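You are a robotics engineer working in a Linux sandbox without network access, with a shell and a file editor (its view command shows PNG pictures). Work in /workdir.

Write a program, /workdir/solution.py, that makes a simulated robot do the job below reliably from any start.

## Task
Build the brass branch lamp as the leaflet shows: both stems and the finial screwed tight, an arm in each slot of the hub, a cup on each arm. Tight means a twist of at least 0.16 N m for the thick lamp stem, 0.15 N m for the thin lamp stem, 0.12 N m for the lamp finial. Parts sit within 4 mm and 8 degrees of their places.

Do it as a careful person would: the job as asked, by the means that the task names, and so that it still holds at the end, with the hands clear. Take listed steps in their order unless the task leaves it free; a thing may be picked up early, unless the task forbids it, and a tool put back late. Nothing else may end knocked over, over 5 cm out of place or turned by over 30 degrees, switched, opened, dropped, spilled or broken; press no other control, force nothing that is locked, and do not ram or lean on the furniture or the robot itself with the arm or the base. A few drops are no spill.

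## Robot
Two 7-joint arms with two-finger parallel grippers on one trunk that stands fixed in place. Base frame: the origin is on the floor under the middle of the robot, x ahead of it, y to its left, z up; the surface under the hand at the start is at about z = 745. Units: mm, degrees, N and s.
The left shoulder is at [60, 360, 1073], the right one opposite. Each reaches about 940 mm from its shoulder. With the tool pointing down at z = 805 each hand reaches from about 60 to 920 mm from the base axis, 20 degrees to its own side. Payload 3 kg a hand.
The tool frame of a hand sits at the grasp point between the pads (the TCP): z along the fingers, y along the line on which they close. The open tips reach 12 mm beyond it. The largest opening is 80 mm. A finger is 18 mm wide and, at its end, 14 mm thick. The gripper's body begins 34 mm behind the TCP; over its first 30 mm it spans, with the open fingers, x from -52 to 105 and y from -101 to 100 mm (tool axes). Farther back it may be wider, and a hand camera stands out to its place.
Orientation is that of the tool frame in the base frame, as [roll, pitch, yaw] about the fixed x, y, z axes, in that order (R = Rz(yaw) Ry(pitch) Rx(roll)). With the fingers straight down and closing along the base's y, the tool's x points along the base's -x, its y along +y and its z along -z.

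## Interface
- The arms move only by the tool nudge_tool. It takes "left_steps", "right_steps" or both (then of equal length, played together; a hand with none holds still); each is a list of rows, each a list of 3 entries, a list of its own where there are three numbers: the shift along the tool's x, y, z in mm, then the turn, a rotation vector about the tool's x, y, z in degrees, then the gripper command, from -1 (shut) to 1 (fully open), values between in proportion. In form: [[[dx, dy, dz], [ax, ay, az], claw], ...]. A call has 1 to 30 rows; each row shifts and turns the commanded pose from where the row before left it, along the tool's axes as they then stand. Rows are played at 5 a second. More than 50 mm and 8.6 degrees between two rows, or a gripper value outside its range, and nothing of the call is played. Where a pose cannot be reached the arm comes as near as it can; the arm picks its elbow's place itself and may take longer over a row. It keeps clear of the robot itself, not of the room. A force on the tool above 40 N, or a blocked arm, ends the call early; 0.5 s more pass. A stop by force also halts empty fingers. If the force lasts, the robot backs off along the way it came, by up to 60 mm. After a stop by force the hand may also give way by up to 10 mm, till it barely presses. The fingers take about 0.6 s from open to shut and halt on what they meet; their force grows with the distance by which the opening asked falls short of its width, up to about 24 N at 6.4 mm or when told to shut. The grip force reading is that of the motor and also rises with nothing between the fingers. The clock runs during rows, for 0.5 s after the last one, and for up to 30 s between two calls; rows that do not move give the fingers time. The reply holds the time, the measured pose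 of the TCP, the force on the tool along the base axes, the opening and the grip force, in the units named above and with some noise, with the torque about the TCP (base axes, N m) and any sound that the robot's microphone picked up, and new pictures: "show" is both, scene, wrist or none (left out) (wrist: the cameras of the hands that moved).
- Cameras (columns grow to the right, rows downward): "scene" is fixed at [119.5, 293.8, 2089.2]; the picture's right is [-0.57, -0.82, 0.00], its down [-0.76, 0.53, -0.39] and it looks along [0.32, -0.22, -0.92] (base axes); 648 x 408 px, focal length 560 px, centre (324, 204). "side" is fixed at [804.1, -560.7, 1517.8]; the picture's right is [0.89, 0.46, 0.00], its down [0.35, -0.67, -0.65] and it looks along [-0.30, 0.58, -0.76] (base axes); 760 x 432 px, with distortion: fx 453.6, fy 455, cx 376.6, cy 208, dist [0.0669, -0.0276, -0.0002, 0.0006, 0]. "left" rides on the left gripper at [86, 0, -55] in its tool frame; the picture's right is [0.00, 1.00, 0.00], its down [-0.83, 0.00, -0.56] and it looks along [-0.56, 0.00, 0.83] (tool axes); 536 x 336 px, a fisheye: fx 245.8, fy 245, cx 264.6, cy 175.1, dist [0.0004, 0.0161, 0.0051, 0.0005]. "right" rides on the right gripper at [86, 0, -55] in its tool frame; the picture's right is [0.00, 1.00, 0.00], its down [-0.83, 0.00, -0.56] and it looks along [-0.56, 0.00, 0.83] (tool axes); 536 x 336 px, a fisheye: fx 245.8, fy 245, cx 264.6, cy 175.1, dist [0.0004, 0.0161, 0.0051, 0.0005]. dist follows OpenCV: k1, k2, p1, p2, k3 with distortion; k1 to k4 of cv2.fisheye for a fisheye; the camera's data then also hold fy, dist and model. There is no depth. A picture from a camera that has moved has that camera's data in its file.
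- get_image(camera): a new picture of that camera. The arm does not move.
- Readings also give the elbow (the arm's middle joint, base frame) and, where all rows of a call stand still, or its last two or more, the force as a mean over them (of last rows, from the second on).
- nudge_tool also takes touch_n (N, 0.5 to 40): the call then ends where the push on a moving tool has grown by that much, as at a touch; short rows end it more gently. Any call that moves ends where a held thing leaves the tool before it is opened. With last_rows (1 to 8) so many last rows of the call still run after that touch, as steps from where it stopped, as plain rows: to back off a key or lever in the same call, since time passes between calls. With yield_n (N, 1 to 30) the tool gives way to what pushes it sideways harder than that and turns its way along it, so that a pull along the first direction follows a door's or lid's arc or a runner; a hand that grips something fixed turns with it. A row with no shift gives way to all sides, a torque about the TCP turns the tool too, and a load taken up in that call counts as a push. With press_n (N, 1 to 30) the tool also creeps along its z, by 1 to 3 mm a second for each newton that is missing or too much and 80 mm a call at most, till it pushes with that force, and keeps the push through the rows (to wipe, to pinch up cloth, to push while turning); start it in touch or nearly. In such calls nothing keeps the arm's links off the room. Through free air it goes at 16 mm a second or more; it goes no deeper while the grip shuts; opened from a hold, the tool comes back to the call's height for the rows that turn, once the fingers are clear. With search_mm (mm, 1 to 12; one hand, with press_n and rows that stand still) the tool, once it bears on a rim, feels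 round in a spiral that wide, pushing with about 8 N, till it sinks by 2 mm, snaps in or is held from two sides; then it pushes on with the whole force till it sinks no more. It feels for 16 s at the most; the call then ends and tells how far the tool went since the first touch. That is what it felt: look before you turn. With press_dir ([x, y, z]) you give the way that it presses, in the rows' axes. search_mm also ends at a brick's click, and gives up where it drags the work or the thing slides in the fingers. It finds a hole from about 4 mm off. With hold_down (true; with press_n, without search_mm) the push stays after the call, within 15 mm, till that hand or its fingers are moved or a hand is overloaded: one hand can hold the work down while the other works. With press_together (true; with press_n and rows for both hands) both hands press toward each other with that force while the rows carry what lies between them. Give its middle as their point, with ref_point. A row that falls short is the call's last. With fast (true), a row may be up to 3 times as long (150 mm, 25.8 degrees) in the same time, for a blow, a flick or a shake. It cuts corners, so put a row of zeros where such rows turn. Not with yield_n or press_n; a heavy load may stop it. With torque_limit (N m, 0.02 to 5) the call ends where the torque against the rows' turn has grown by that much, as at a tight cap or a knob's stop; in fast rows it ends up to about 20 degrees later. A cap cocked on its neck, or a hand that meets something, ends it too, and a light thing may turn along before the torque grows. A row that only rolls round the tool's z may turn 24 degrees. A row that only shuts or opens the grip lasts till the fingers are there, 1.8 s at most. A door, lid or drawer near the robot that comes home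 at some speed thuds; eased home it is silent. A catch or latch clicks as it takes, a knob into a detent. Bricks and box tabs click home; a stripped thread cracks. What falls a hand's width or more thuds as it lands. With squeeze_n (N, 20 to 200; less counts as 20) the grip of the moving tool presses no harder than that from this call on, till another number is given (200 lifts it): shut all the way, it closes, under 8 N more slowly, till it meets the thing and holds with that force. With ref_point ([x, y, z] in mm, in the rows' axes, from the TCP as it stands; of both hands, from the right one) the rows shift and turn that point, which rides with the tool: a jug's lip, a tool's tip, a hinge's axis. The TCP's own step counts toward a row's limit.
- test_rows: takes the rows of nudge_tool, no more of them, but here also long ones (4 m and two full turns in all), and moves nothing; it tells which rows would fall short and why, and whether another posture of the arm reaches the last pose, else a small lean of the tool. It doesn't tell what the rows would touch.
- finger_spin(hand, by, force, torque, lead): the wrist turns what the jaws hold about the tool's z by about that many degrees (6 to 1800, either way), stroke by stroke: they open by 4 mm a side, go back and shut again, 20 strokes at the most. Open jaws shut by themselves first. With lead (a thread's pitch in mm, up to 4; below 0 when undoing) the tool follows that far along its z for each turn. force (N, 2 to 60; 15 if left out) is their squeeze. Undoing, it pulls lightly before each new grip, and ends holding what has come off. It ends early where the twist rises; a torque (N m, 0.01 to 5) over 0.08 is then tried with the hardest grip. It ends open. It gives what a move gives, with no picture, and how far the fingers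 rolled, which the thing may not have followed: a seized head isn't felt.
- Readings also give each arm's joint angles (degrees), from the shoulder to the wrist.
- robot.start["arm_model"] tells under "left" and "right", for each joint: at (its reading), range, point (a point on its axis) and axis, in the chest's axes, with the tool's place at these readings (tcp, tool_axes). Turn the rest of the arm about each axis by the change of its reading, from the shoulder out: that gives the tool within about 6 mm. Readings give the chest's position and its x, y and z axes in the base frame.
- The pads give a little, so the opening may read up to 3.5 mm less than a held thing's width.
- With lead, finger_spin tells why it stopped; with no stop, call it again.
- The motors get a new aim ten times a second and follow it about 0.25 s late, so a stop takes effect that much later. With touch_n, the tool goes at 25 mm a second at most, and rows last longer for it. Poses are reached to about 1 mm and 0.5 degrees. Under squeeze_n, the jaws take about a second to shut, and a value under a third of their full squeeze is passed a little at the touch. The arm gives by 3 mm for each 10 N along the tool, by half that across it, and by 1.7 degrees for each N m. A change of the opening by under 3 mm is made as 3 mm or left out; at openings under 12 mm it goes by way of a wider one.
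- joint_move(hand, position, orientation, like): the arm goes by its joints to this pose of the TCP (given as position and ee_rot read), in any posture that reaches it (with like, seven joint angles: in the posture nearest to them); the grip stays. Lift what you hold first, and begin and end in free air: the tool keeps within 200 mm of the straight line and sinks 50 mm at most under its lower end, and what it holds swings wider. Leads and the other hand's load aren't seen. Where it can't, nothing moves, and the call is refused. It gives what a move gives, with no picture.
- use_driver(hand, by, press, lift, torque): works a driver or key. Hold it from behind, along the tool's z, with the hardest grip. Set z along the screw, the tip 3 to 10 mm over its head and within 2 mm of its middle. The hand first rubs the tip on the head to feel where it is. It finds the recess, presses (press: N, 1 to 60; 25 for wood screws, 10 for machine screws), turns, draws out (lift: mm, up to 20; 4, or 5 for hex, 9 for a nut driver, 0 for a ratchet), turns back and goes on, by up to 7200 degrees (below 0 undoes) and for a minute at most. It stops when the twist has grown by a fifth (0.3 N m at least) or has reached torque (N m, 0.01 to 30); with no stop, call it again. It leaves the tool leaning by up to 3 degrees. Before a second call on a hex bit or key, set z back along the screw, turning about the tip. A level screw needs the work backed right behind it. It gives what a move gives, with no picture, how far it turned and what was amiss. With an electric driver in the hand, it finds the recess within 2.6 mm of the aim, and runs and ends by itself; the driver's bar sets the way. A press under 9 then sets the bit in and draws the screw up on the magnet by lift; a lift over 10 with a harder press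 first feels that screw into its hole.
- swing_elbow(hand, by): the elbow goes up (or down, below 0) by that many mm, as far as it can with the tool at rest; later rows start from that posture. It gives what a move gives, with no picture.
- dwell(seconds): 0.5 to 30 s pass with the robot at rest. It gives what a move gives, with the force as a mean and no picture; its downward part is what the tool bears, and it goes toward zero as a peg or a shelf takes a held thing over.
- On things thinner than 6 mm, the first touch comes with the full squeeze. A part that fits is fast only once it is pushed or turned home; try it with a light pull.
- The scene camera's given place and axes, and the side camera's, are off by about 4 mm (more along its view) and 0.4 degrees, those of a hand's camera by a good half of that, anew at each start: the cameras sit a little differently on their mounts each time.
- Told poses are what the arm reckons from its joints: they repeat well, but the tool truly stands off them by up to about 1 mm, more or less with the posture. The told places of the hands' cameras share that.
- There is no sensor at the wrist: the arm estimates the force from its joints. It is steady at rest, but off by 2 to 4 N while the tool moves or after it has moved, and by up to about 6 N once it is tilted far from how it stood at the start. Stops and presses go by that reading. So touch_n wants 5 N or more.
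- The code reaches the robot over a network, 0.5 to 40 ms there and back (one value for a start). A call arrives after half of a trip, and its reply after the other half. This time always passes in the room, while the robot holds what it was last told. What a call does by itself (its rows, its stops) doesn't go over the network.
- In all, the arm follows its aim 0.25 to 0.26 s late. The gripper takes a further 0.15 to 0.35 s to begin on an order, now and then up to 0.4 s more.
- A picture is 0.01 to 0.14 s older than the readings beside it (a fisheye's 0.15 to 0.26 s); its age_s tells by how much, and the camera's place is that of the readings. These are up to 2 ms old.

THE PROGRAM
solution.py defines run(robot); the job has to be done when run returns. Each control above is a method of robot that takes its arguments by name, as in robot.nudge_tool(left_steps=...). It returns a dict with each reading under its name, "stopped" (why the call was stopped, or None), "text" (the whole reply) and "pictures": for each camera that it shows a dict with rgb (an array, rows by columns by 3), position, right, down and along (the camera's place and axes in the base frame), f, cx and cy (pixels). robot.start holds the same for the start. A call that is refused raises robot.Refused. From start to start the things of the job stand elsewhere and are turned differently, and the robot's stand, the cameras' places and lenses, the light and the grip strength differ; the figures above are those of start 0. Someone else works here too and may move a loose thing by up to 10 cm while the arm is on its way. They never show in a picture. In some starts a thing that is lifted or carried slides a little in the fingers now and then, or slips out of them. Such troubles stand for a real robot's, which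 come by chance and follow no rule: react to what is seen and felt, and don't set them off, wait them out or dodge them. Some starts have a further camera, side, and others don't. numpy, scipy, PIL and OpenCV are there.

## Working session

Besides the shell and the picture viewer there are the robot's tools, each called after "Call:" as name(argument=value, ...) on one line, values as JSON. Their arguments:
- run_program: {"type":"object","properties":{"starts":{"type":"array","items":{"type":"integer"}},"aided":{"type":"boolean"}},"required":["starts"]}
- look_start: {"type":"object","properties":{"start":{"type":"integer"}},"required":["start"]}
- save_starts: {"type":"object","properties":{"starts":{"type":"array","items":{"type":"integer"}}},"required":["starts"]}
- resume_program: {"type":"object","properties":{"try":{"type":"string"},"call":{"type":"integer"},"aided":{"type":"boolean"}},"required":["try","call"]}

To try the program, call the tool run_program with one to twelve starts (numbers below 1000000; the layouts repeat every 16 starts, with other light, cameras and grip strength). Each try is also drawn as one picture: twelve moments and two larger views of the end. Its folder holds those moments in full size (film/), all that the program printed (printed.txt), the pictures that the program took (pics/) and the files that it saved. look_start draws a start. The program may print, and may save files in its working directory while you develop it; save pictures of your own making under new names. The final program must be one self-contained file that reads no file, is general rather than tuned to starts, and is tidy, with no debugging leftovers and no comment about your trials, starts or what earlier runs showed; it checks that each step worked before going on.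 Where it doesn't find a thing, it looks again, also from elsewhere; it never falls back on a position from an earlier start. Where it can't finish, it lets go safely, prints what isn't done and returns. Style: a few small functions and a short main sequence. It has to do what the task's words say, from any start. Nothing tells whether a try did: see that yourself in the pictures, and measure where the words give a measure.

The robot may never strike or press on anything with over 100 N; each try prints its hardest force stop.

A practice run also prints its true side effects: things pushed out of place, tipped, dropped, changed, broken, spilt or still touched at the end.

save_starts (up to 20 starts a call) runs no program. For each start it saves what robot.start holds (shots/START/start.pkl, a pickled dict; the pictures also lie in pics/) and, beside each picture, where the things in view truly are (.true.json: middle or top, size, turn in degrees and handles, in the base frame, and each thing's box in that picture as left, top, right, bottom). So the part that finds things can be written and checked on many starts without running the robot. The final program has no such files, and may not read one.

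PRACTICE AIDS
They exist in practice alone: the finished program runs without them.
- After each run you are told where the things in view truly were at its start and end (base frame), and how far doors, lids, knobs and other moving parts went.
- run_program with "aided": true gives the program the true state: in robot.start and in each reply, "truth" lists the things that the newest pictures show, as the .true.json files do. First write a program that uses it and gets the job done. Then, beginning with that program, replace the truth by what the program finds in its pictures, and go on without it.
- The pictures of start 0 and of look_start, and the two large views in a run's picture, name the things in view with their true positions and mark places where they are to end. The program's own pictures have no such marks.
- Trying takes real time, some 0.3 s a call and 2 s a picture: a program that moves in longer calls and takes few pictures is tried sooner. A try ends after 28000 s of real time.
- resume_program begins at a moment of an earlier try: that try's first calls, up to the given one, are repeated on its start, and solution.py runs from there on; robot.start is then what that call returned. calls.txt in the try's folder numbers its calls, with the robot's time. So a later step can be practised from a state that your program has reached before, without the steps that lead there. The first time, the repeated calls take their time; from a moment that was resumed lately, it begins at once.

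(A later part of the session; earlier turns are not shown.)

```bash
cd /workdir; cat src/j_carry.py; cat devlog.py x_few.py x_wrap.py x_resume.py; cat mkresume.py
```

```text
# ---------------------------------------------------------------- taking and passing parts

def close_on(hand, part, hold):
    """Shuts the fingers on a part; tells whether they hold it as meant."""
    hand.grip(0)
    if hand.width > part.shape.widths[hold] + 2:   # a part that lies askew needs time to turn
        hand.play(still=5)
    log("  width", hand.width, "nominal", part.shape.widths[hold])  #DEV
    return abs(hand.width - part.shape.widths[hold]) < 2.5 + 0.05 * hand.width


def take(hand, part, hold, ideal):
    """Records a part in the hand, squared by the pads; ideal is where the tool would be for an exact grasp."""
    off = inverse(ideal) @ hand.pose
    grasp = part.shape.grasps[hold] @ shift(off[0, 3], 0, off[2, 3]) @ turn(Y, rotation_vector(off)[1])
    part.put(hand.pose @ inverse(grasp), hand)
    hand.part, hand.hold = part, hold


def check_hold(hand, views):
    """Measures how the part sits in the fingers; tells whether it was made out."""
    part = hand.part
    if hand.empty:
        raise Trouble(f"the {part.shape.name} has slipped out")
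    alone = all(view.hand is hand for view in views)   # its own camera judges distance badly, and tells only of a clear slide
    result = locate(part.shape, part.pose, views, [1 if alone else 2, 0.6, 2.5, 2, 4, 1.5], hand.pose)
    if result.support < 0.6:
        slid = locate(part.shape, part.pose, views, [4, 0.6, 5, 3, 14, 3], hand.pose)
        result = slid if slid.support > 0.6 and slid.merit > result.merit + 15 else result
    change = inverse(hand.pose) @ result.pose @ inverse(part.pose) @ hand.pose  #DEV
    log("  hold", part.shape.name, "support %.2f" % result.support, result.merit, "change", change[:3, 3], rotation_vector(change))  #DEV
    if result.support > 0.45 and not (alone and np.less(gap(result.pose @ hand.grasp, hand.pose), (5, 12)).all()):
        part.put(result.pose, hand)
    tru(part)  #DEV
    return result.support > 0.45


def release(hand):
    """Opens the fingers where they are; returns the part that they held."""
    part, hand.part = hand.part, None
    if part:
        part.put(part.pose)
    if hand.opening < 1:
        hand.grip(hand.width + 2 * PLAY)
    return part


def let_go(hand):
    release(hand)
    hand.move(hand.aim @ BACK[2])


def pick(bench, choice, least=None):
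    """Looks at the chosen part from close by, adjusts the grasp to it and lifts it; returns the hand."""
    hand, part, shape = choice.hand, choice.part, choice.part.shape
    log("pick", shape.name, hand.name, "hold", choice.hold, "cost %.1f" % choice.cost, brief(part.pose))  #DEV
    park(bench, hand.other)
    for _ in range(3):
        travel(bench, hand, choice.tool @ BACK[2], choice.joints)
        result = locate(shape, part.pose, [hand.look()], FLAT)
        log("  see support %.2f" % result.support, "moved", gap(result.pose, part.pose))  #DEV
        part.put(result.pose)
        tru(part)  #DEV
        choice = result.support > 0.35 and (best_pick(bench, [hand], [part], PLAIN, least, choice)
                                            or best_pick(bench, [hand], [part], STRAINED, least, choice))
        if not choice:
            raise Trouble(f"the {shape.name} is not where it was")
        if np.less(gap(hand.pose, choice.tool @ BACK[2]), (20, 20)).all():
            break
    width = shape.widths[choice.hold]
    hand.opening = min(width + 2 * PLAY, 80)
    hand.move(choice.tool @ BACK[1], 12)
    low = bench.tip_height(choice.tool[None], np.array([width]))[0] < 1.5
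    short = hand.feel(choice.tool @ shift(z=1.5 * low), 3)
    log("  short %.1f" % short, "low", low)  #DEV
    if short > 4.5 or not close_on(hand, part, choice.hold):
        bench.missed.append(choice.tool)
        let_go(hand)
        raise Trouble(f"the {shape.name} was not gripped")
    bench.loose.remove(part)
    take(hand, part, choice.hold, part.pose @ choice.turn @ shape.grasps[choice.hold])
    hand.move(LIFT @ hand.aim, 12)
    check_hold(hand, [hand.look()])
    return hand


def meeting(bench, giver, least):
    """The best way for the other hand to take a part over: its grasp, and both hands' poses and joint angles."""
    taker, shape = giver.other, giver.part.shape
    places = meeting_places(bench, shape)
    after = crowding(shape, giver.grasp, giver.width) + least[taker]
    first, giving = bench.rate(giver, (places @ giver.grasp)[:, None] @ BACK[[2, 0]], giver.width, giver.part)
    first += giver.effort(giving[:, 1])
    places, first, giving = (column[np.argsort(first)[:40]] for column in (places, first, giving[:, 1]))
    options = []
    for index in np.argsort(after, None)[:6]:
        turned, hold = np.unravel_index(index, after.shape)
        grasp = shape.turns[turned] @ shape.grasps[hold]
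        second, taking = bench.rate(taker, (places @ grasp)[:, None] @ BACK[[0, 2]], shape.widths[hold], giver.part)
        cost = first + second + after[turned, hold] + taker.effort(taking[:, 1])
        options += [(cost[i], hold, grasp, places[i], giving[i], taking[i]) for i in np.flatnonzero(np.isfinite(cost))]
    for cost, hold, grasp, place, giving, taking in sorted(options, key=lambda option: option[0]):
        arms = ball_room(taker.chain.links(taking), giver.balls(giving)).min()
        if min(arms, ball_room(giver.chain.links(giving[None]), taker.balls(taking[0]))[0]) > 10:
            log("handover", giver.name, "to hold", hold, "cost %.1f" % cost, brief(place))  #DEV
            return hold, grasp, place, giving, taking[1]


def hand_over(bench, giver, hold, grasp, place, giving, taking):
    """Passes a part to the other hand, unless it is seen to have slid to where that grasp has no room."""
    taker, part = giver.other, giver.part
    park(bench, taker)
    travel(bench, giver, place @ giver.grasp, giving)
    travel(bench, taker, part.pose @ grasp @ BACK[2], taking)
    if not check_hold(giver, [giver.look(), taker.look()]):
        raise Trouble(f"the {part.shape.name} is not seen in the fingers")
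    turned = gap(part.shape.turns @ part.shape.grasps[hold], grasp)[1].argmin()
    if np.isinf(crowding(part.shape, giver.grasp, giver.width, 0)[turned, hold]) or gap(part.pose, place)[1] > 20:
        return
    taker.opening = min(part.shape.widths[hold] + 2 * PLAY, 80)
    taker.move(part.pose @ grasp @ shift(z=-45), 8)
    if taker.feel(part.pose @ grasp) > 3 or not close_on(taker, part, hold):
        let_go(taker)
        raise Trouble(f"the {part.shape.name} was not handed over")
    ideal = part.pose @ grasp
    release(giver)
    take(taker, part, hold, ideal)
    giver.move(giver.aim @ BACK[2])
    check_hold(taker, [giver.look(), taker.look()])


def resting_poses(hand):
    """How the held part may be set down on the origin, and at what cost; as a last resort it is left to topple."""
    shape = hand.part.shape
    rests = [min(rest @ shape.turns, key=lambda turned: (turned @ hand.grasp)[2, 2]) for rest in shape.rests]
    for rest, cost in [(rest, 0) for rest in rests] + [(DOWN @ hand.part.offset, 60)]:
        rest = shift(*-apply(rest, shape.middle)[:2], -apply(rest, shape.cloud)[:, 2].min()) @ rest
        fall = max(0, -2 - apply(rest @ hand.grasp, finger_points(hand.width, FINGER_CORNERS))[:, 2].min())
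        if (rest @ hand.grasp)[2, 2] < -0.6:
            yield shift(z=fall) @ rest, cost + 3 * fall + 3 * (rest @ hand.grasp)[2, 2]


def put_down(bench, hand, taker=None):
    """Sets the held part down in a free spot of the board; with a taker, in one where that hand can pick it up."""
    part, shape = hand.part, hand.part.shape
    spots = np.array([(x, y) for x in range(-110, 111, 22) for y in range(-350, 351, 25)]) + bench.board
    free = np.minimum(cKDTree(bench.obstacles(part)[:, :2]).query(spots)[0], norm(spots - bench.lamp[0].pose[:2, 3]) - 125)
    free = np.minimum(free - norm(shape.cloud - shape.middle).max(), 25)
    spots = spots[np.argsort(norm(spots - (400, 0 if taker else hand.pose[1, 3])) - 20 * free)[:16]]
    rests, costs = map(np.array, zip(*resting_poses(hand)))
    places = (shift(*spots.T, BOARD)[:, None, None] @ yaws(45)[:, None] @ rests).reshape(-1, 4, 4)
    tools = places @ hand.grasp
    cost, joints = bench.rate(hand, np.stack([tools @ BACK[2], tools, shift(z=40) @ tools], 1), hand.width, part)
    if taker:
        cost += np.minimum(bench.rate(taker, (places @ shape.grasps[0])[:, None] @ BACK, shape.widths[0], part)[0], 50)
    best = np.argmin(cost + np.resize(costs, len(cost)))
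    if np.isinf(cost[best]):
        raise Trouble(f"there is no place for the {shape.name}")
    log("put down", brief(places[best]), cost[best], costs[best % len(costs)])  #DEV
    park(bench, hand.other)
    travel(bench, hand, shift(z=40) @ tools[best], joints[best, 2])
    hand.feel(shift(z=-2) @ tools[best], 3)
    part.put(places[best])
    bench.loose.append(part)
    let_go(hand)


def fetch(bench, shape, goal):
    """Gets a part into a hand, and into a grasp, that can seat it at the goal."""
    direct, least = prospects(bench, shape, goal)
    log("fetch", shape.name, brief(goal), "direct", [cost[shape.seating] for cost in direct.values()])  #DEV
    for _ in range(10):
        hand = next((hand for hand in bench.hands if hand.part), None)
        if not hand:
            choice = next_pick(bench, shape, least)
            hand = pick(bench, choice, least if choice.part.shape is shape else None)
        if hand.part.shape is not shape:
            put_down(bench, hand)
            continue
        now = np.inf
        if shape.seating[hand.hold] and hand.grasp[2, 2] < (-0.98 if shape.thread else 0):
            now = seating_ways(bench, hand, shape, goal, hand.grasp[None], hand.width)[0][0]
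        passed = (passes(bench, shape)[hand][hand.hold] + least[hand.other]).min()
        relayed = relay_cost(shape, direct)[hand.hold]
        if now <= min(passed, relayed) + 2 and np.isfinite(now):
            return hand
        way = passed < relayed and meeting(bench, hand, least)
        if way:
            hand_over(bench, hand, *way)
        else:
            put_down(bench, hand, min(direct, key=lambda other: direct[other].min()))
    raise Trouble(f"no hand can seat the {shape.name}")
np.set_printoptions(precision=1,suppress=True,linewidth=190)
import sys; LOG=sys.stdout if globals().get('LOGNAME')=='/dev/stdout' else open(globals().get('LOGNAME','log.txt'),'w')
CALLS=[0]; LASTTRUTH=[[]]
def log(*a): print(*a,file=LOG,flush=True)
def brief(T):
    return '%s yaw %.1f tilt %.1f'%(np.round(T[:3,3],1),np.degrees(np.arctan2(T[1,0],T[0,0])),np.degrees(np.arccos(np.clip(T[2,2],-1,1))))
def log_reply(h,r):
    if r is h.robot.start: return
    CALLS[0]+=1
    if r.get('truth'): LASTTRUTH[0]=r['truth']
    extra=[l for l in r['text'].split('\n') if not l.startswith(('left_','right_','chest','t:','stopped')) and 'joints allow' not in l and 'picture' not in l and not l.startswith('truth')]
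    log('    #%d %s t%.1f'%(CALLS[0],h.name[0],r['t']),h.pose[:3,3],r[h.name+'_ee_rot'],'F',h.force,'M',r[h.name+'_wrist_torque'],'w',h.width,r[h.name+'_grasp_force'],'q',h.joints.round().astype(int),'PIC' if r.get('pictures') else '',(r['stopped'] or '')[:70],' | '.join(extra)[:300])
NPIC=[0]
def log_picture(h,p):
    CALLS[0]+=1; NPIC[0]+=1
    if p is None: return
    d=inverse(h.pose@MOUNT)@pose(np.transpose([p[x] for x in ("right","down","along")]),p["position"])
    log('    #%d %s PIC %d'%(CALLS[0],h.name[0],NPIC[0]),d[:3,3],np.round(10*rotation_vector(d)))
def tru(part,tag=''):
    c=apply(part.pose,part.shape.middle); k=part.shape.name.split()[0]
    ts=[t for t in LASTTRUTH[0] if k in t['name'].replace('lamp ','').split()]
    t=min(ts,key=lambda t:norm(np.array(t['centre'])-c)) if ts else None
    log('  ',tag,part.shape.name,brief(part.pose),*(('| middle-truth',c-t['centre'],'true yaw',t['yaw'],'tilt',t['tilt']) if t else ()))
def log_bench(b):
    log('board',b.board)
    for p in b.lamp+b.loose: tru(p,'survey')
def checkpoint(b):
    import pickle
    names={id(p):i for i,p in enumerate(b.lamp)}
    st=dict(board=b.board,cams=[h.camera_error for h in b.hands],open=[h.opening for h in b.hands],loose=[(p.shape.name,p.pose) for p in b.loose],lamp=[(p.shape.name,p.offset,names.get(id(p.carrier))) for p in b.lamp],model=b.hands[0].robot.start['arm_model'])
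    log('CHECKPOINT call',CALLS[0],'lamp',len(b.lamp),'YAWS',[t['yaw'] for k in ('foot','thick','hub','thin','finial') for t in LASTTRUTH[0] if k in t['name'] and norm(np.array(t['centre'][:2])-b.lamp[0].pose[:2,3])<8])
    if globals().get('LOGNAME') is None: pickle.dump(st,open('state%d.pkl'%CALLS[0],'wb'))
def on_trouble(b): pass
_N=[0]
def on_trouble(bench):
    _N[0]+=1
    if _N[0]>7: raise SystemExit('too many troubles')
_run=run
class Spy:
    def __init__(s,r): s.r=r; s.start=r.start; s.Refused=r.Refused
    def __getattr__(s,k):
        f=getattr(s.r,k)
        def g(**a):
            r=f(**a)
            if r.get('truth'):
                LASTTRUTH[0]=r['truth']
            return r
        return g
def run(robot):
    try: _run(Spy(robot))
    except BaseException as e:
        import traceback; log(traceback.format_exc()); print('ENDED',repr(e)[:200])

import pickle,base64
STATES=pickle.loads(base64.b64decode('gASVpRMAAAAAAABdlH2UKIwFYm9hcmSUjBZudW1weS5fY29yZS5tdWx0aWFycmF5lIwMX3JlY29uc3RydWN0lJOUjAVudW1weZSMB25kYXJyYXmUk5RLAIWUQwFilIeUUpQoSwFLAoWUaAaMBWR0eXBllJOUjAJmOJSJiIeUUpQoSwOMATyUTk5OSv////9K/////0sAdJRiiUMQAAAAAADghEAAAAAAAAA6QJR0lGKMBGNhbXOUXZQoaAVoCEsAhZRoCoeUUpQoSwFLBEsEhpRoEolDgBQXsFLh/+8/w33zFjxzar/PUwMBOcZxP8aZTXGUFeq/8WrQnAx5aj8ogoCh9P/vPyiLDpQvtkS/ezRd5YsDBUDrq9ncDsRxv7K24w++K0U/GHrq1ev/7z9H8Z0BpWwPQAAAAAAAAAAAAAAAAAAAAAAAAAAAAAAAAAAAAAAAAPA/lHSUYmgFaAhLAIWUaAqHlFKUKEsBSwRLBIaUaBKJQ4DeUsA30f/vPwPDtTKMQ3i/7mFajrxHaT+z1gAqG+0GwL/mV3GIP3g/vX4Cntn/7z8Lcwz06HNUPxgKlmUKo+g/zgzDViBXab+70K4TKydUv+xKUWH0/+8/W3lvG6DN3b8AAAAAAAAAAAAAAAAAAAAAAAAAAAAAAAAAAAAAAADwP5R0lGJljARvcGVulF2UKGgDjAZzY2FsYXKUk5RoD4wCZjiUiYiHlFKUKEsDaBNOTk5K/////0r/////SwB0lGJDCAAAAAAAADJAlIaUUpRLUGWMBWxvb3NllF2UKIwDY3VwlGgFaAhLAIWUaAqHlFKUKEsBSwRLBIaUaBKJQ4Bsu1MEXs7sP9LNmLkc39u/y/E2cvxzVb9P+bA72lqAQNbuXMMh39s/1kp1/l3O7D8SheH21S1LP2jtLXwnFmXAyDHq9JbJSj9t2/UGa5NVv1sZF3v9/+8/lulcjBuIh0AAAAAAAAAAAAAAAAAAAAAAAAAAAAAAAAAAAAAAAADwP5R0lGKGlGgyaAVoCEsAhZRoCoeUUpQoSwFLBEsEhpRoEolDgCm6nfsM9+U/ivB+ultF579EwfBTh0xLPyKhHKgvt4FAKEyunVxF5z89A4LbDPflP4CEB0FSRTq/FJROTdMtdMD9898QMV8yvye+vCVV3kw/CaqOGv//7z8G8FBbn4eHQAAAAAAAAAAAAAAAAAAAAAAAAAAAAAAAAAAAAAAAAPA/lHSUYoaUaDJoBWgISwCFlGgKh5RSlChLAUsESwSGlGgSiUOA2+qLsPH/7z+9imyFCidqv27ejf37dF4/74SQQ89shEApzNmEzCdqP/iIuEX1/+8/WncqL/MXKb+5ps8HAfhywJJHUoVhcl6/nq8sZg/fKT+mhohW/P/vP9sUIs4Bh4dAAAAAAAAAAAAAAAAAAAAAAAAAAAAAAAAAAAAAAAAA8D+UdJRihpRoMmgFaAh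LAIWUaAqHlFKUKEsBSwRLBIaUaBKJQ4BKLmqTO93pP/1GkQKt1+K/lAF9Zg4dYT9dpA+nvYGHQLQCwCey1+I/xNbypTzd6T/gQ0YUuWFKv44BDxX+t3PAvjjVDKXlU79FhnKAw9BeP4UAg776/+8/gfF90TOFh0AAAAAAAAAAAAAAAAAAAAAAAAAAAAAAAAAAAAAAAADwP5R0lGKGlGgyaAVoCEsAhZRoCoeUUpQoSwFLBEsEhpRoEolDgOgWVhBAHug/0JsN6v0H5b+dkbUGfsRWP1mFjcJW0YdAHVD2hQAI5T821aOoPx7oP47AAeeMGkm/bTXDtxFIbcAy8RKUFtJBvzQA25x2bFg/PNgWXP3/7z/sU2Krp4SHQAAAAAAAAAAAAAAAAAAAAAAAAAAAAAAAAAAAAAAAAPA/lHSUYoaUjANhcm2UaAVoCEsAhZRoCoeUUpQoSwFLBEsEhpRoEolDgC8e2mH+Uge/g3P+pP7/7z/BCsn3I51Sv1JwtI1gHYhAnZEx6r77778B7yyrvkAVv556sXaaf6C/nrbcg+c3bEAELvvanH+gv2SY1TanlFI/F9xNkb377z8x2kRdTT+IQAAAAAAAAAAAAAAAAAAAAAAAAAAAAAAAAAAAAAAAAPA/lHSUYoaUaFZoBWgISwCFlGgKh5RSlChLAUsESwSGlGgSiUOAYxfNaiJsuT/WKqSgvhLXv+dmnnqsre0/7yBYqAoIgEDD0Y/1vNPvP0Ubhv+OPH8/KX4UXwqBur8Ua8EtmTNxQOOpV4Rx+p4/sMChANnY7T8z1pryPP/WPwT6dn2im4dAAAAAAAAAAAAAAAAAAAAAAAAAAAAAAAAAAAAAAAAA8D+UdJRihpRljARsYW1wlF2UKIwEZm9vdJRoBWgISwCFlGgKh5RSlChLAUsESwSGlGgSiUOAQOQV8v//7z/yFgsQg7b5PnW3yQAJqy2/UCEujs86hECiDks/C7z5vn//nP3//+8/56qvptPdF7+2Il35ASA5QDV/JtH1qi0/Ch4oDDPeFz96mgXw///vPxI6ySn5h4dAAAAAAAAAAAAAAAAAAAAAAAAAAAAAAAAAAAAAAAAA8D+UdJRiToeUjAp0aGljayBzdGVtlGgFaAhLAIWUaAqHlFKUKEsBSwRLBIaUaBKJQ4CsTFjoerbrvwIAAAAAAOA/ADOEfRrJOzsAAAAAAAAAAAIAAAAAAOC/rExY6Hq2679kP65DE31zOwAAAAAAAAAATgtQQB9EtDuoaayGoR6WuwEAAAAAAPA/AAAAAAAAQEAAAAAAAAAAAAAAAAAAAAAAAAAAAAAAAAAAAAAAAADwP5R0lGJLAIeUjANodWKUaAVoCEsAhZRoCoeUUpQoSwFLBEsEhpRoEolDgCW7HxPn/++/WICNWlT4c79zI3T84iT0uwAAAAAAAGA9ln6NWlT4cz8pux8T5//vv9jMevV3d9Y7AAAAAAAAUL2cOFNZnyXiOwtc32lWRs47AAAAAAAA8D/g//////9NQAAAAAAAAAAAAAAAAAAAAAAAAAAAAAAAAAAAAAAAAPA/lHSUYksBh5SMCXRoaW4gc3RlbZRoBWgISwCFlGgKh5RSlChLAUsESwSGlGgSiUOAqUxY6Hq26z/////////fvy6HHxAR9K67AAAAAAAAUL0AAAAAAADgP6lMWOh6tus/wUG7lOw3xbsAAAAAAAAwPXgfezxTK4w7cAC9rTDKvrsAAAAAAADwPwAAAAAAADZAAAAAAAAAAAAAAAAAAAAAAAAAAAAAAAAAAAAAAAAA8D+UdJRiSwKHlIwEZGlzaJRoBWgISwCFlGgKh5RSlChLAUsESwSGlGgSiUOAqfSXm3fj6b9eWnUEI8/iv0rjGjrYKZ87AAAAAAAAQL1eWnUEI8/iP6j0l5t34+m/ql7TkxF5sbsAAAAAAABAPbzzGNBb06U7mIbIKi6vpjsBAAAAAADwPwAAAAAAAE9AAAAAAAAAAAAAAAAAAAAAAAAAAAAAAAAAAAAAAAAA8D+UdJRiSwOHlIwGZmluaWFslGgFaAhLAIWUaAqHlFKUKEsBSwRLBIaUaBKJQ4CnTFjoerbrPwMAAAAAAOA/M5usV5mjxrsAAAAAAABQPQQAAAAAAOC/qUxY6Hq26z9SNKo2JSLBOwAAAAAAADC9tO6sobwM07sejf/H/NvGOwAAAAAAAPA/4P//////N0AAAAAAAAAAAAAAAAAAAAAAAAAAAAAAAAAAAAAAAADwP5R0lGJLBIeUaFZoBWgISwCFlGgKh5RSlChLAUsESwSGlGgSiUOArHWTKov/7z9rgGxQkbOCP1bXmEDKr3U/kMPz4gZ5TUDLqyPjK8WCv2HwC5p9/+8/saUE5QsFej8ACDQ12WfdP915DH2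ecnW/RBkO7I43er81G0lKuP/vP8DDr5I+lThAAAAAAAAAAAAAAAAAAAAAAAAAAAAAAAAAAAAAAAAA8D+UdJRiSwKHlGhWaAVoCEsAhZRoCoeUUpQoSwFLBEsEhpRoEolDgKWuSpIgD9M/OglMIJWL7j/k6Uwm89WKv8DjJCoKnDJADkAdEaaH7r/hsiBvhhPTPxuBRFLeMp8/iH3UTEFITMD25R1o0OOgP8sCa92IFWw/pxbCSH777z+AGsVnGMI5QAAAAAAAAAAAAAAAAAAAAAAAAAAAAAAAAAAAAAAAAPA/lHSUYksCh5RoVmgFaAhLAIWUaAqHlFKUKEsBSwRLBIaUaBKJQ4B7knc4uuHSP5VILOcJku6/hbM0GNABkr9A5imKIc4xQEEfdpeqkO4/z8gKyijn0j8wjySMQ1KVv2Dm68A74EtAegedzPmvmT/jhmf+idGFv78ZKwD1/O8/gHMkukaeOUAAAAAAAAAAAAAAAAAAAAAAAAAAAAAAAAAAAAAAAADwP5R0lGJLAoeUZYwFbW9kZWyUfZQojARsZWZ0lH2UKIwCYXSUXZQoR0Ay9cKPXCj2R0Ap9cKPXCj2R0AVKPXCj1wpR0BcP1wo9cKPR7/3XCj1wo9cR0BLC4UeuFHsR0A49cKPXCj2ZYwFcmFuZ2WUXZQoXZQoR8BkgAAAAAAAR0BkgAAAAAAAZV2UKEfAWMAAAAAAAEdAWMAAAAAAAGVdlChHwGSAAAAAAABHQGSAAAAAAABlXZQoR0AYAAAAAAAAR0BlwAAAAAAAZV2UKEfAZIAAAAAAAEdAZIAAAAAAAGVdlChHwECAAAAAAABHQGZgAAAAAABlXZQoR8BqIAAAAAAAR0BdwAAAAAAAZWWMBXBvaW50lF2UKF2UKEdATgAAAAAAAEdAdoAAAAAAAEcAAAAAAAAAAGVdlChHQE4AAAAAAABHQHaAAAAAAABHAAAAAAAAAABlXZQoR0BfxmZmZmZmR0B1DmZmZmZmR0BzPmZmZmZmZV2UKEdAaQzMzMzMzUdAcvszMzMzM0dAchgAAAAAAGVdlChHQIB4AAAAAABHQGM8zMzMzM1HQGBgAAAAAABlXZQoR0CAeAAAAAAAR0BjPMzMzMzNR0BgYAAAAAAAZV2UKEdAgvZmZmZmZkdAXTMzMzMzM0dAOAAAAAAAAGVljARheGlzlF2UKF2UKEcAAAAAAAAAAEcAAAAAAAAAAEe/8AAAAAAAAGVdlChHP9TLKV6eGwlHP+5D/lyR0U5HAAAAAAAAAABlXZQoR7/LL+xW1c+rRz+ysCDEm6XjR7/vLxqfvnbJZV2UKEc/2iTdLxqfvkc/7TMzMzMzM0e/lTJhfBvaUWVdlChHv+d+kP+XJHRHP9XjU/fO2RdHP+LEm6XjU/hlXZQoRz/bBVMmF8G+Rz/tAgxJul41RwAAAAAAAAAAZV2UKEc/Gjbi6xxDLUcAAAAAAAAAAEc/8AAAAAAAAGVljAZzbGlkZXOUXZQoiYmJiYmJiWWMA3RjcJRdlChHQIL2ZmZmZmZHQF0zMzMzMzNHwFMAAAAAAABljAl0b29sX2F4ZXOUXZQoXZQoR7/wAAAAAAAARz8qNuLrHEMtRz8aNuLrHEMtZV2UKEc/Kjbi6xxDLUc/8AAAAAAAAEcAAAAAAAAAAGVdlChHvxo24uscQy1HAAAAAAAAAABHv/AAAAAAAABlZXWMBXJpZ2h0lH2UKGiwXZQoRz/hR64UeuFIR8A6ij1wo9cKR0AM4UeuFHrhR0BimeuFHrhSRz/+j1wo9cKPR0BM2FHrhR64R0AF64UeuFHsZWiyXZQoXZQoR8BkgAAAAAAAR0BkgAAAAAAAZV2UKEfAWMAAAAAAAEdAWMAAAAAAAGVdlChHwGSAAAAAAABHQGSAAAAAAABlXZQoR0AYAAAAAAAAR0BlwAAAAAAAZV2UKEfAZIAAAAAAAEdAZIAAAAAAAGVdlChHwECAAAAAAABHQGZgAAAAAABlXZQoR8BqIAAAAAAAR0BdwAAAAAAAZWVou12UKF2UKEdATgAAAAAAAEfAdoAAAAAAAEcAAAAAAAAAAGVdlChHQE4AAAAAAABHwHaAAAAAAABHAAAAAAAAAABlXZQoR8BUTMzMzMzNR8B2lMzMzMzNR0BxqzMzMzMzZV2UKEfAHmZmZmZmZkfAdjZmZmZmZkdAc/gAAAAAAGVdlChHQHaIAAAAAABHwHTwAAAAAABHQGcAAAAAAABlXZQoR0B2iAAAAAAAR8B08AAAAAAAR0BnAAAAAAAAZV2UKEdAfAZmZmZmZkfAdKzMzMzMzUdAU0AAAAAAAGVlaMRdlChdlChHAAAAAAAAAABHAAAAAAAAAABHP/AAAAAAAABlXZQoR7+DQE6kqMFVRz/wAAA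AAAAARwAAAAAAAAAAZV2UKEe/3JhfBvaURke/cTQE6kqMFUc/7KCQLeANG2VdlChHv7DRtxdY4hlHP+/qs2eg+QlHv5zGPxQSBbxlXZQoRz/rBIFvAGjcRz+kyYXwb2lER7/hGPxQSBbwZV2UKEe/qJN0vGp++kc/7/YraufVZ0cAAAAAAAAAAGVdlChHPyo24uscQy1HAAAAAAAAAABHv/AAAAAAAABlZWjNXZQoiYmJiYmJiWVoz12UKEdAfAZmZmZmZkfAdKzMzMzMzUfANwAAAAAAAGVo0V2UKF2UKEe/8AAAAAAAAEe/M6kqMFUyYUe/Kjbi6xxDLWVdlChHvzOpKjBVMmFHP/AAAAAAAABHAAAAAAAAAABlXZQoRz8qNuLrHEMtRwAAAAAAAAAAR7/wAAAAAAAAZWV1dYwBdJRHQIbPMzMzMzOMBGNhbGyUTVgBdWEu'))
def run(robot):
    warnings.simplefilter("ignore")
    r=robot.dwell(seconds=0.5); st=min(STATES,key=lambda s:abs(s['t']+0.8-r['t']))
    CALLS[0]=st['call']+1; log('RESUME',st['call'],st['t'],r['t'])
    robot.start=dict(r,arm_model=st['model'])
    bench=Bench.__new__(Bench); bench.hands=left,right=Hand(robot,'left'),Hand(robot,'right'); left.other,right.other=right,left
    SH={s.name:s for s in KIT}
    bench.board=st['board']; bench.loose=[Part(SH[n],T) for n,T in st['loose']]; bench.lamp=[]
    for n,T,c in st['lamp']: bench.lamp.append(Part(SH[n],T,None if c is None else bench.lamp[c]))
    for h,c,o in zip(bench.hands,st['cams'],st['open']): h.camera_error=c; h.opening=o
    finish(bench)
"""python3 mkresume.py run:call ...  -> x_resume.py"""
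import sys,pickle,base64
states=[]
for a in sys.argv[1:]:
    r,c=a.split(':'); st=pickle.load(open(f'runs/{r}/state{c}.pkl','rb'))
    st['t']=[float(l.split()[1]) for l in open(f'runs/{r}/calls.txt') if l.split()[0]==c][0]; st['call']=int(c)
    states.append(st)
open('x_resume.py','w').write('''
import pickle,base64
STATES=pickle.loads(base64.b64decode(%r))
def _init(bench,robot):
    r=robot.dwell(seconds=0.5); st=min(STATES,key=lambda s:abs(s['t']+0.8-r['t']))
    CALLS[0]=st['call']+1; log('RESUME',st['call'],st['t'],r['t'])
    robot.start=dict(r,arm_model=st['model'])
    bench.hands=left,right=Hand(robot,'left'),Hand(robot,'right'); left.other,right.other=right,left
    SH={s.name:s for s in KIT}
    bench.board=st['board']; bench.loose=[Part(SH[n],T) for n,T in st['loose']]; old=[]; bench.lamp=[]; bench.places=design(); bench.slack=[]; bench.missed=[]
    for n,T,c in st['lamp']:
        old.append(Part(SH[n],T,None if c is None else old[c]))
        p=min((p for p in bench.places if p.shape is SH[n]),key=lambda p:gap(p.pose,old[-1].pose)[0]); bench.lamp.append(p)
        if n!='arm': p.offset=T
    for h,c,o in zip(bench.hands,st['cams'],st['open']): h.camera_error=c; h.opening=o
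Bench.__init__=_init
_look_round=look_round; _SKIP=[1]
def look_round(bench):
    if _SKIP: _SKIP.pop()
    else: _look_round(bench)
'''%base64.b64encode(pickle.dumps(states)).decode())
```

```bash
cd /workdir; for r in runs/034_start4*; do echo $r; grep -h "TWIST\|YAWS\|rose to\|rolled" $r/log.txt | sed -e 's/.*q \[[^]]*\]//' -e 's/  */ /g' | cut -c1-230 | head -24; done
```

```text
runs/034_start44
 the twist at the wrist rose to the torque asked for fingers rolled: 1076.0 | strokes: 8
 TWIST 0.37
CHECKPOINT call 68 lamp 2 YAWS [-98.0, -98.0]
CHECKPOINT call 93 lamp 3 YAWS [-98.0, -98.0, -18.0]
 fingers rolled: 1150.0 | strokes: 7
 the twist at the wrist rose to the torque asked for fingers rolled: 366.0 | strokes: 5
 TWIST 0.13
CHECKPOINT call 135 lamp 4 YAWS [-98.0, -98.0, -18.0, 75.0]
CHECKPOINT call 163 lamp 5 YAWS [-98.0, -98.0, -18.0, 75.0]
 fingers rolled: 1150.0 | strokes: 7
 fingers rolled: 890.0 | strokes: 6
 the twist at the wrist rose to the torque asked for fingers rolled: 220.0 | strokes: 4
 TWIST 0.18
CHECKPOINT call 206 lamp 6 YAWS [-98.0, -99.0, -18.0, 71.0, 61.0]
CHECKPOINT call 252 lamp 7 YAWS [-98.0, -99.0, -18.0, 71.0, 61.0]
CHECKPOINT call 283 lamp 8 YAWS [-98.0, -98.0, -18.0, 71.0, 63.0]
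CHECKPOINT call 386 lamp 9 YAWS [-98.0, -98.0, -18.0, 71.0, 63.0]
CHECKPOINT call 437 lamp 10 YAWS [-98.0, -98.0, -18.0, 71.0, 63.0]
CHECKPOINT call 504 lamp 11 YAWS [-98.0, -98.0, -18.0, 71.0, 63.0]
CHECKPOINT call 530 lamp 12 YAWS [-98.0, -98.0, -18.0, 71.0, 63.0]
CHECKPOINT call 558 lamp 13 YAWS [-98.0, -98.0, -18.0, 71.0, 63.0]
CHECKPOINT call 586 lamp 14 YAWS [-98.0, -98.0, -18.0, 71.0, 63.0]
CHECKPOINT call 611 lamp 15 YAWS [-98.0, -98.0, -18.0, 71.0, 63.0]
CHECKPOINT call 639 lamp 16 YAWS [-98.0, -98.0, -18.0, 71.0, 63.0]
runs/034_start45
 the twist at the wrist rose to the torque asked for fingers rolled: 1065.0 | strokes: 8
 TWIST 0.26
CHECKPOINT call 67 lamp 2 YAWS [-90.0, -92.0]
CHECKPOINT call 93 lamp 3 YAWS [-90.0, -92.0, -108.0]
 fingers rolled: 940.0 | strokes: 6
 the twist at the wrist rose to the torque asked for fingers rolled: 584.0 | strokes: 6
 TWIST 0.14
CHECKPOINT call 137 lamp 4 YAWS [-91.0, -92.0, -108.0, -50.0]
CHECKPOINT call 161 lamp 5 YAWS [-91.0, -92.0, -108.0, -50.0]
 fingers rolled: 1150.0 | strokes: 7
 fingers rolled: 880.0 | strokes: 6
 the twist at the wrist rose to the torque asked for fingers rolled: 204.0 | strokes: 5
 TWIST 0.12
CHECKPOINT call 202 lamp 6 YAWS [-91.0, -92.0, -108.0, -50.0, -129.0]
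CHECKPOINT call 284 lamp 7 YAWS [-91.0, -92.0, -108.0, -50.0, -129.0]
CHECKPOINT call 324 lamp 8 YAWS [-92.0, -108.0, -50.0, -129.0]
CHECKPOINT call 380 lamp 9 YAWS [-91.0, -92.0, -108.0, -50.0, -129.0]
CHECKPOINT call 419 lamp 10 YAWS [-91.0, -92.0, -108.0, -50.0, -129.0]
CHECKPOINT call 652 lamp 11 YAWS [-91.0, -92.0, -108.0, -50.0, -127.0]
CHECKPOINT call 680 lamp 12 YAWS [-91.0, -92.0, -108.0, -50.0, -127.0]
CHECKPOINT call 706 lamp 13 YAWS [-91.0, -92.0, -108.0, -50.0, -127.0]
CHECKPOINT call 732 lamp 14 YAWS [-91.0, -92.0, -108.0, -50.0, -127.0]
CHECKPOINT call 758 lamp 15 YAWS [-91.0, -92.0, -108.0, -50.0, -127.0]
runs/034_start46
 fingers rolled: 980.0 | strokes: 6
 the twist at the wrist rose to the torque asked for fingers rolled: 87.0 | strokes: 3
 TWIST 0.18
CHECKPOINT call 70 lamp 2 YAWS [-90.0, -91.0]
CHECKPOINT call 95 lamp 3 YAWS [-90.0, -91.0, -90.0]
 fingers rolled: 1140.0 | strokes: 7
 it turns too hard, or the strokes slip, at about 0.22 N m fingers rolled: 544.0 | strokes: 8
 the twist at the wrist rose to the torque asked for fingers rolled: 154.0 | strokes: 4
 TWIST 0.13
CHECKPOINT call 139 lamp 4 YAWS [-90.0, -91.0, -90.0, -64.0]
CHECKPOINT call 167 lamp 5 YAWS [-90.0, -91.0, -90.0, -64.0]
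 fingers rolled: 1120.0 | strokes: 7
 fingers rolled: 900.0 | strokes: 6
 the twist at the wrist rose to the torque asked for fingers rolled: 209.0 | strokes: 4
 TWIST 0.13
CHECKPOINT call 210 lamp 6 YAWS [-90.0, -91.0, -91.0, -67.0, -125.0]
CHECKPOINT call 267 lamp 7 YAWS [-90.0, -91.0, -91.0, -67.0, -125.0]
CHECKPOINT call 321 lamp 8 YAWS [-90.0, -91.0, -91.0, -67.0, -125.0]
CHECKPOINT call 358 lamp 9 YAWS [-90.0, -91.0, -91.0, -67.0, -125.0]
CHECKPOINT call 413 lamp 10 YAWS [-90.0, -91.0, -91.0, -67.0, -125.0]
CHECKPOINT call 469 lamp 11 YAWS [-90.0, -91.0, -90.0, -66.0, -124.0]
CHECKPOINT call 495 lamp 12 YAWS [-90.0, -91.0, -90.0, -66.0, -124.0]
CHECKPOINT call 521 lamp 13 YAWS [-90.0, -91.0, -90.0, -66.0, -124.0]
CHECKPOINT call 547 lamp 14 YAWS [-90.0, -91.0, -90.0, -66.0, -124.0]
runs/034_start47
 fingers rolled: 990.0 | strokes: 7
 the twist at the wrist rose to the torque asked for fingers rolled: 87.0 | strokes: 3
 TWIST 0.49
CHECKPOINT call 73 lamp 2 YAWS [-95.0, 40.0]
CHECKPOINT call 97 lamp 3 YAWS [-95.0, 40.0, -90.0]
 fingers rolled: 940.0 | strokes: 6
 the twist at the wrist rose to the torque asked for fingers rolled: 575.0 | strokes: 6
 TWIST 0.14
CHECKPOINT call 143 lamp 4 YAWS [-95.0, 39.0, -92.0, 120.0]
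CHECKPOINT call 168 lamp 5 YAWS [-95.0, 39.0, -92.0, 120.0]
 fingers rolled: 1160.0 | strokes: 7
 fingers rolled: 890.0 | strokes: 6
 the twist at the wrist rose to the torque asked for fingers rolled: 199.0 | strokes: 4
 TWIST 0.13
CHECKPOINT call 210 lamp 6 YAWS [-95.0, 39.0, -92.0, 118.0, 61.0]
CHECKPOINT call 256 lamp 7 YAWS [-95.0, 39.0, -92.0, 118.0, 61.0]
CHECKPOINT call 283 lamp 8 YAWS [-95.0, 39.0, -92.0, 118.0, 61.0]
CHECKPOINT call 323 lamp 9 YAWS [-95.0, 39.0, -92.0, 118.0, 61.0]
CHECKPOINT call 420 lamp 10 YAWS [-95.0, 39.0, -92.0, 118.0, 61.0]
CHECKPOINT call 476 lamp 11 YAWS [-95.0, 39.0, -92.0, 118.0, 61.0]
CHECKPOINT call 503 lamp 12 YAWS [-95.0, 39.0, -92.0, 118.0, 61.0]
CHECKPOINT call 543 lamp 13 YAWS [-95.0, 39.0, -92.0, 118.0, 61.0]
CHECKPOINT call 569 lamp 14 YAWS [-95.0, 39.0, -92.0, 118.0, 61.0]
CHECKPOINT call 597 lamp 15 YAWS [-95.0, 39.0, -92.0, 118.0, 61.0]
```

```bash
cd /workdir; cat alldiag.sh
```

```text
export OMP_NUM_THREADS=1 OPENBLAS_NUM_THREADS=1
(MLOG=v/m1.log python3 diag.py ${1:-0 1 2 3 4 5 6 7} > v/o1.txt 2>&1 &  MLOG=v/m2.log python3 diag.py ${2:-8 9 10 11 12 13 14 15} > v/o2.txt 2>&1; wait); cat v/o1.txt v/o2.txt | sed 's/  */ /g' | cut -c1-200
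```

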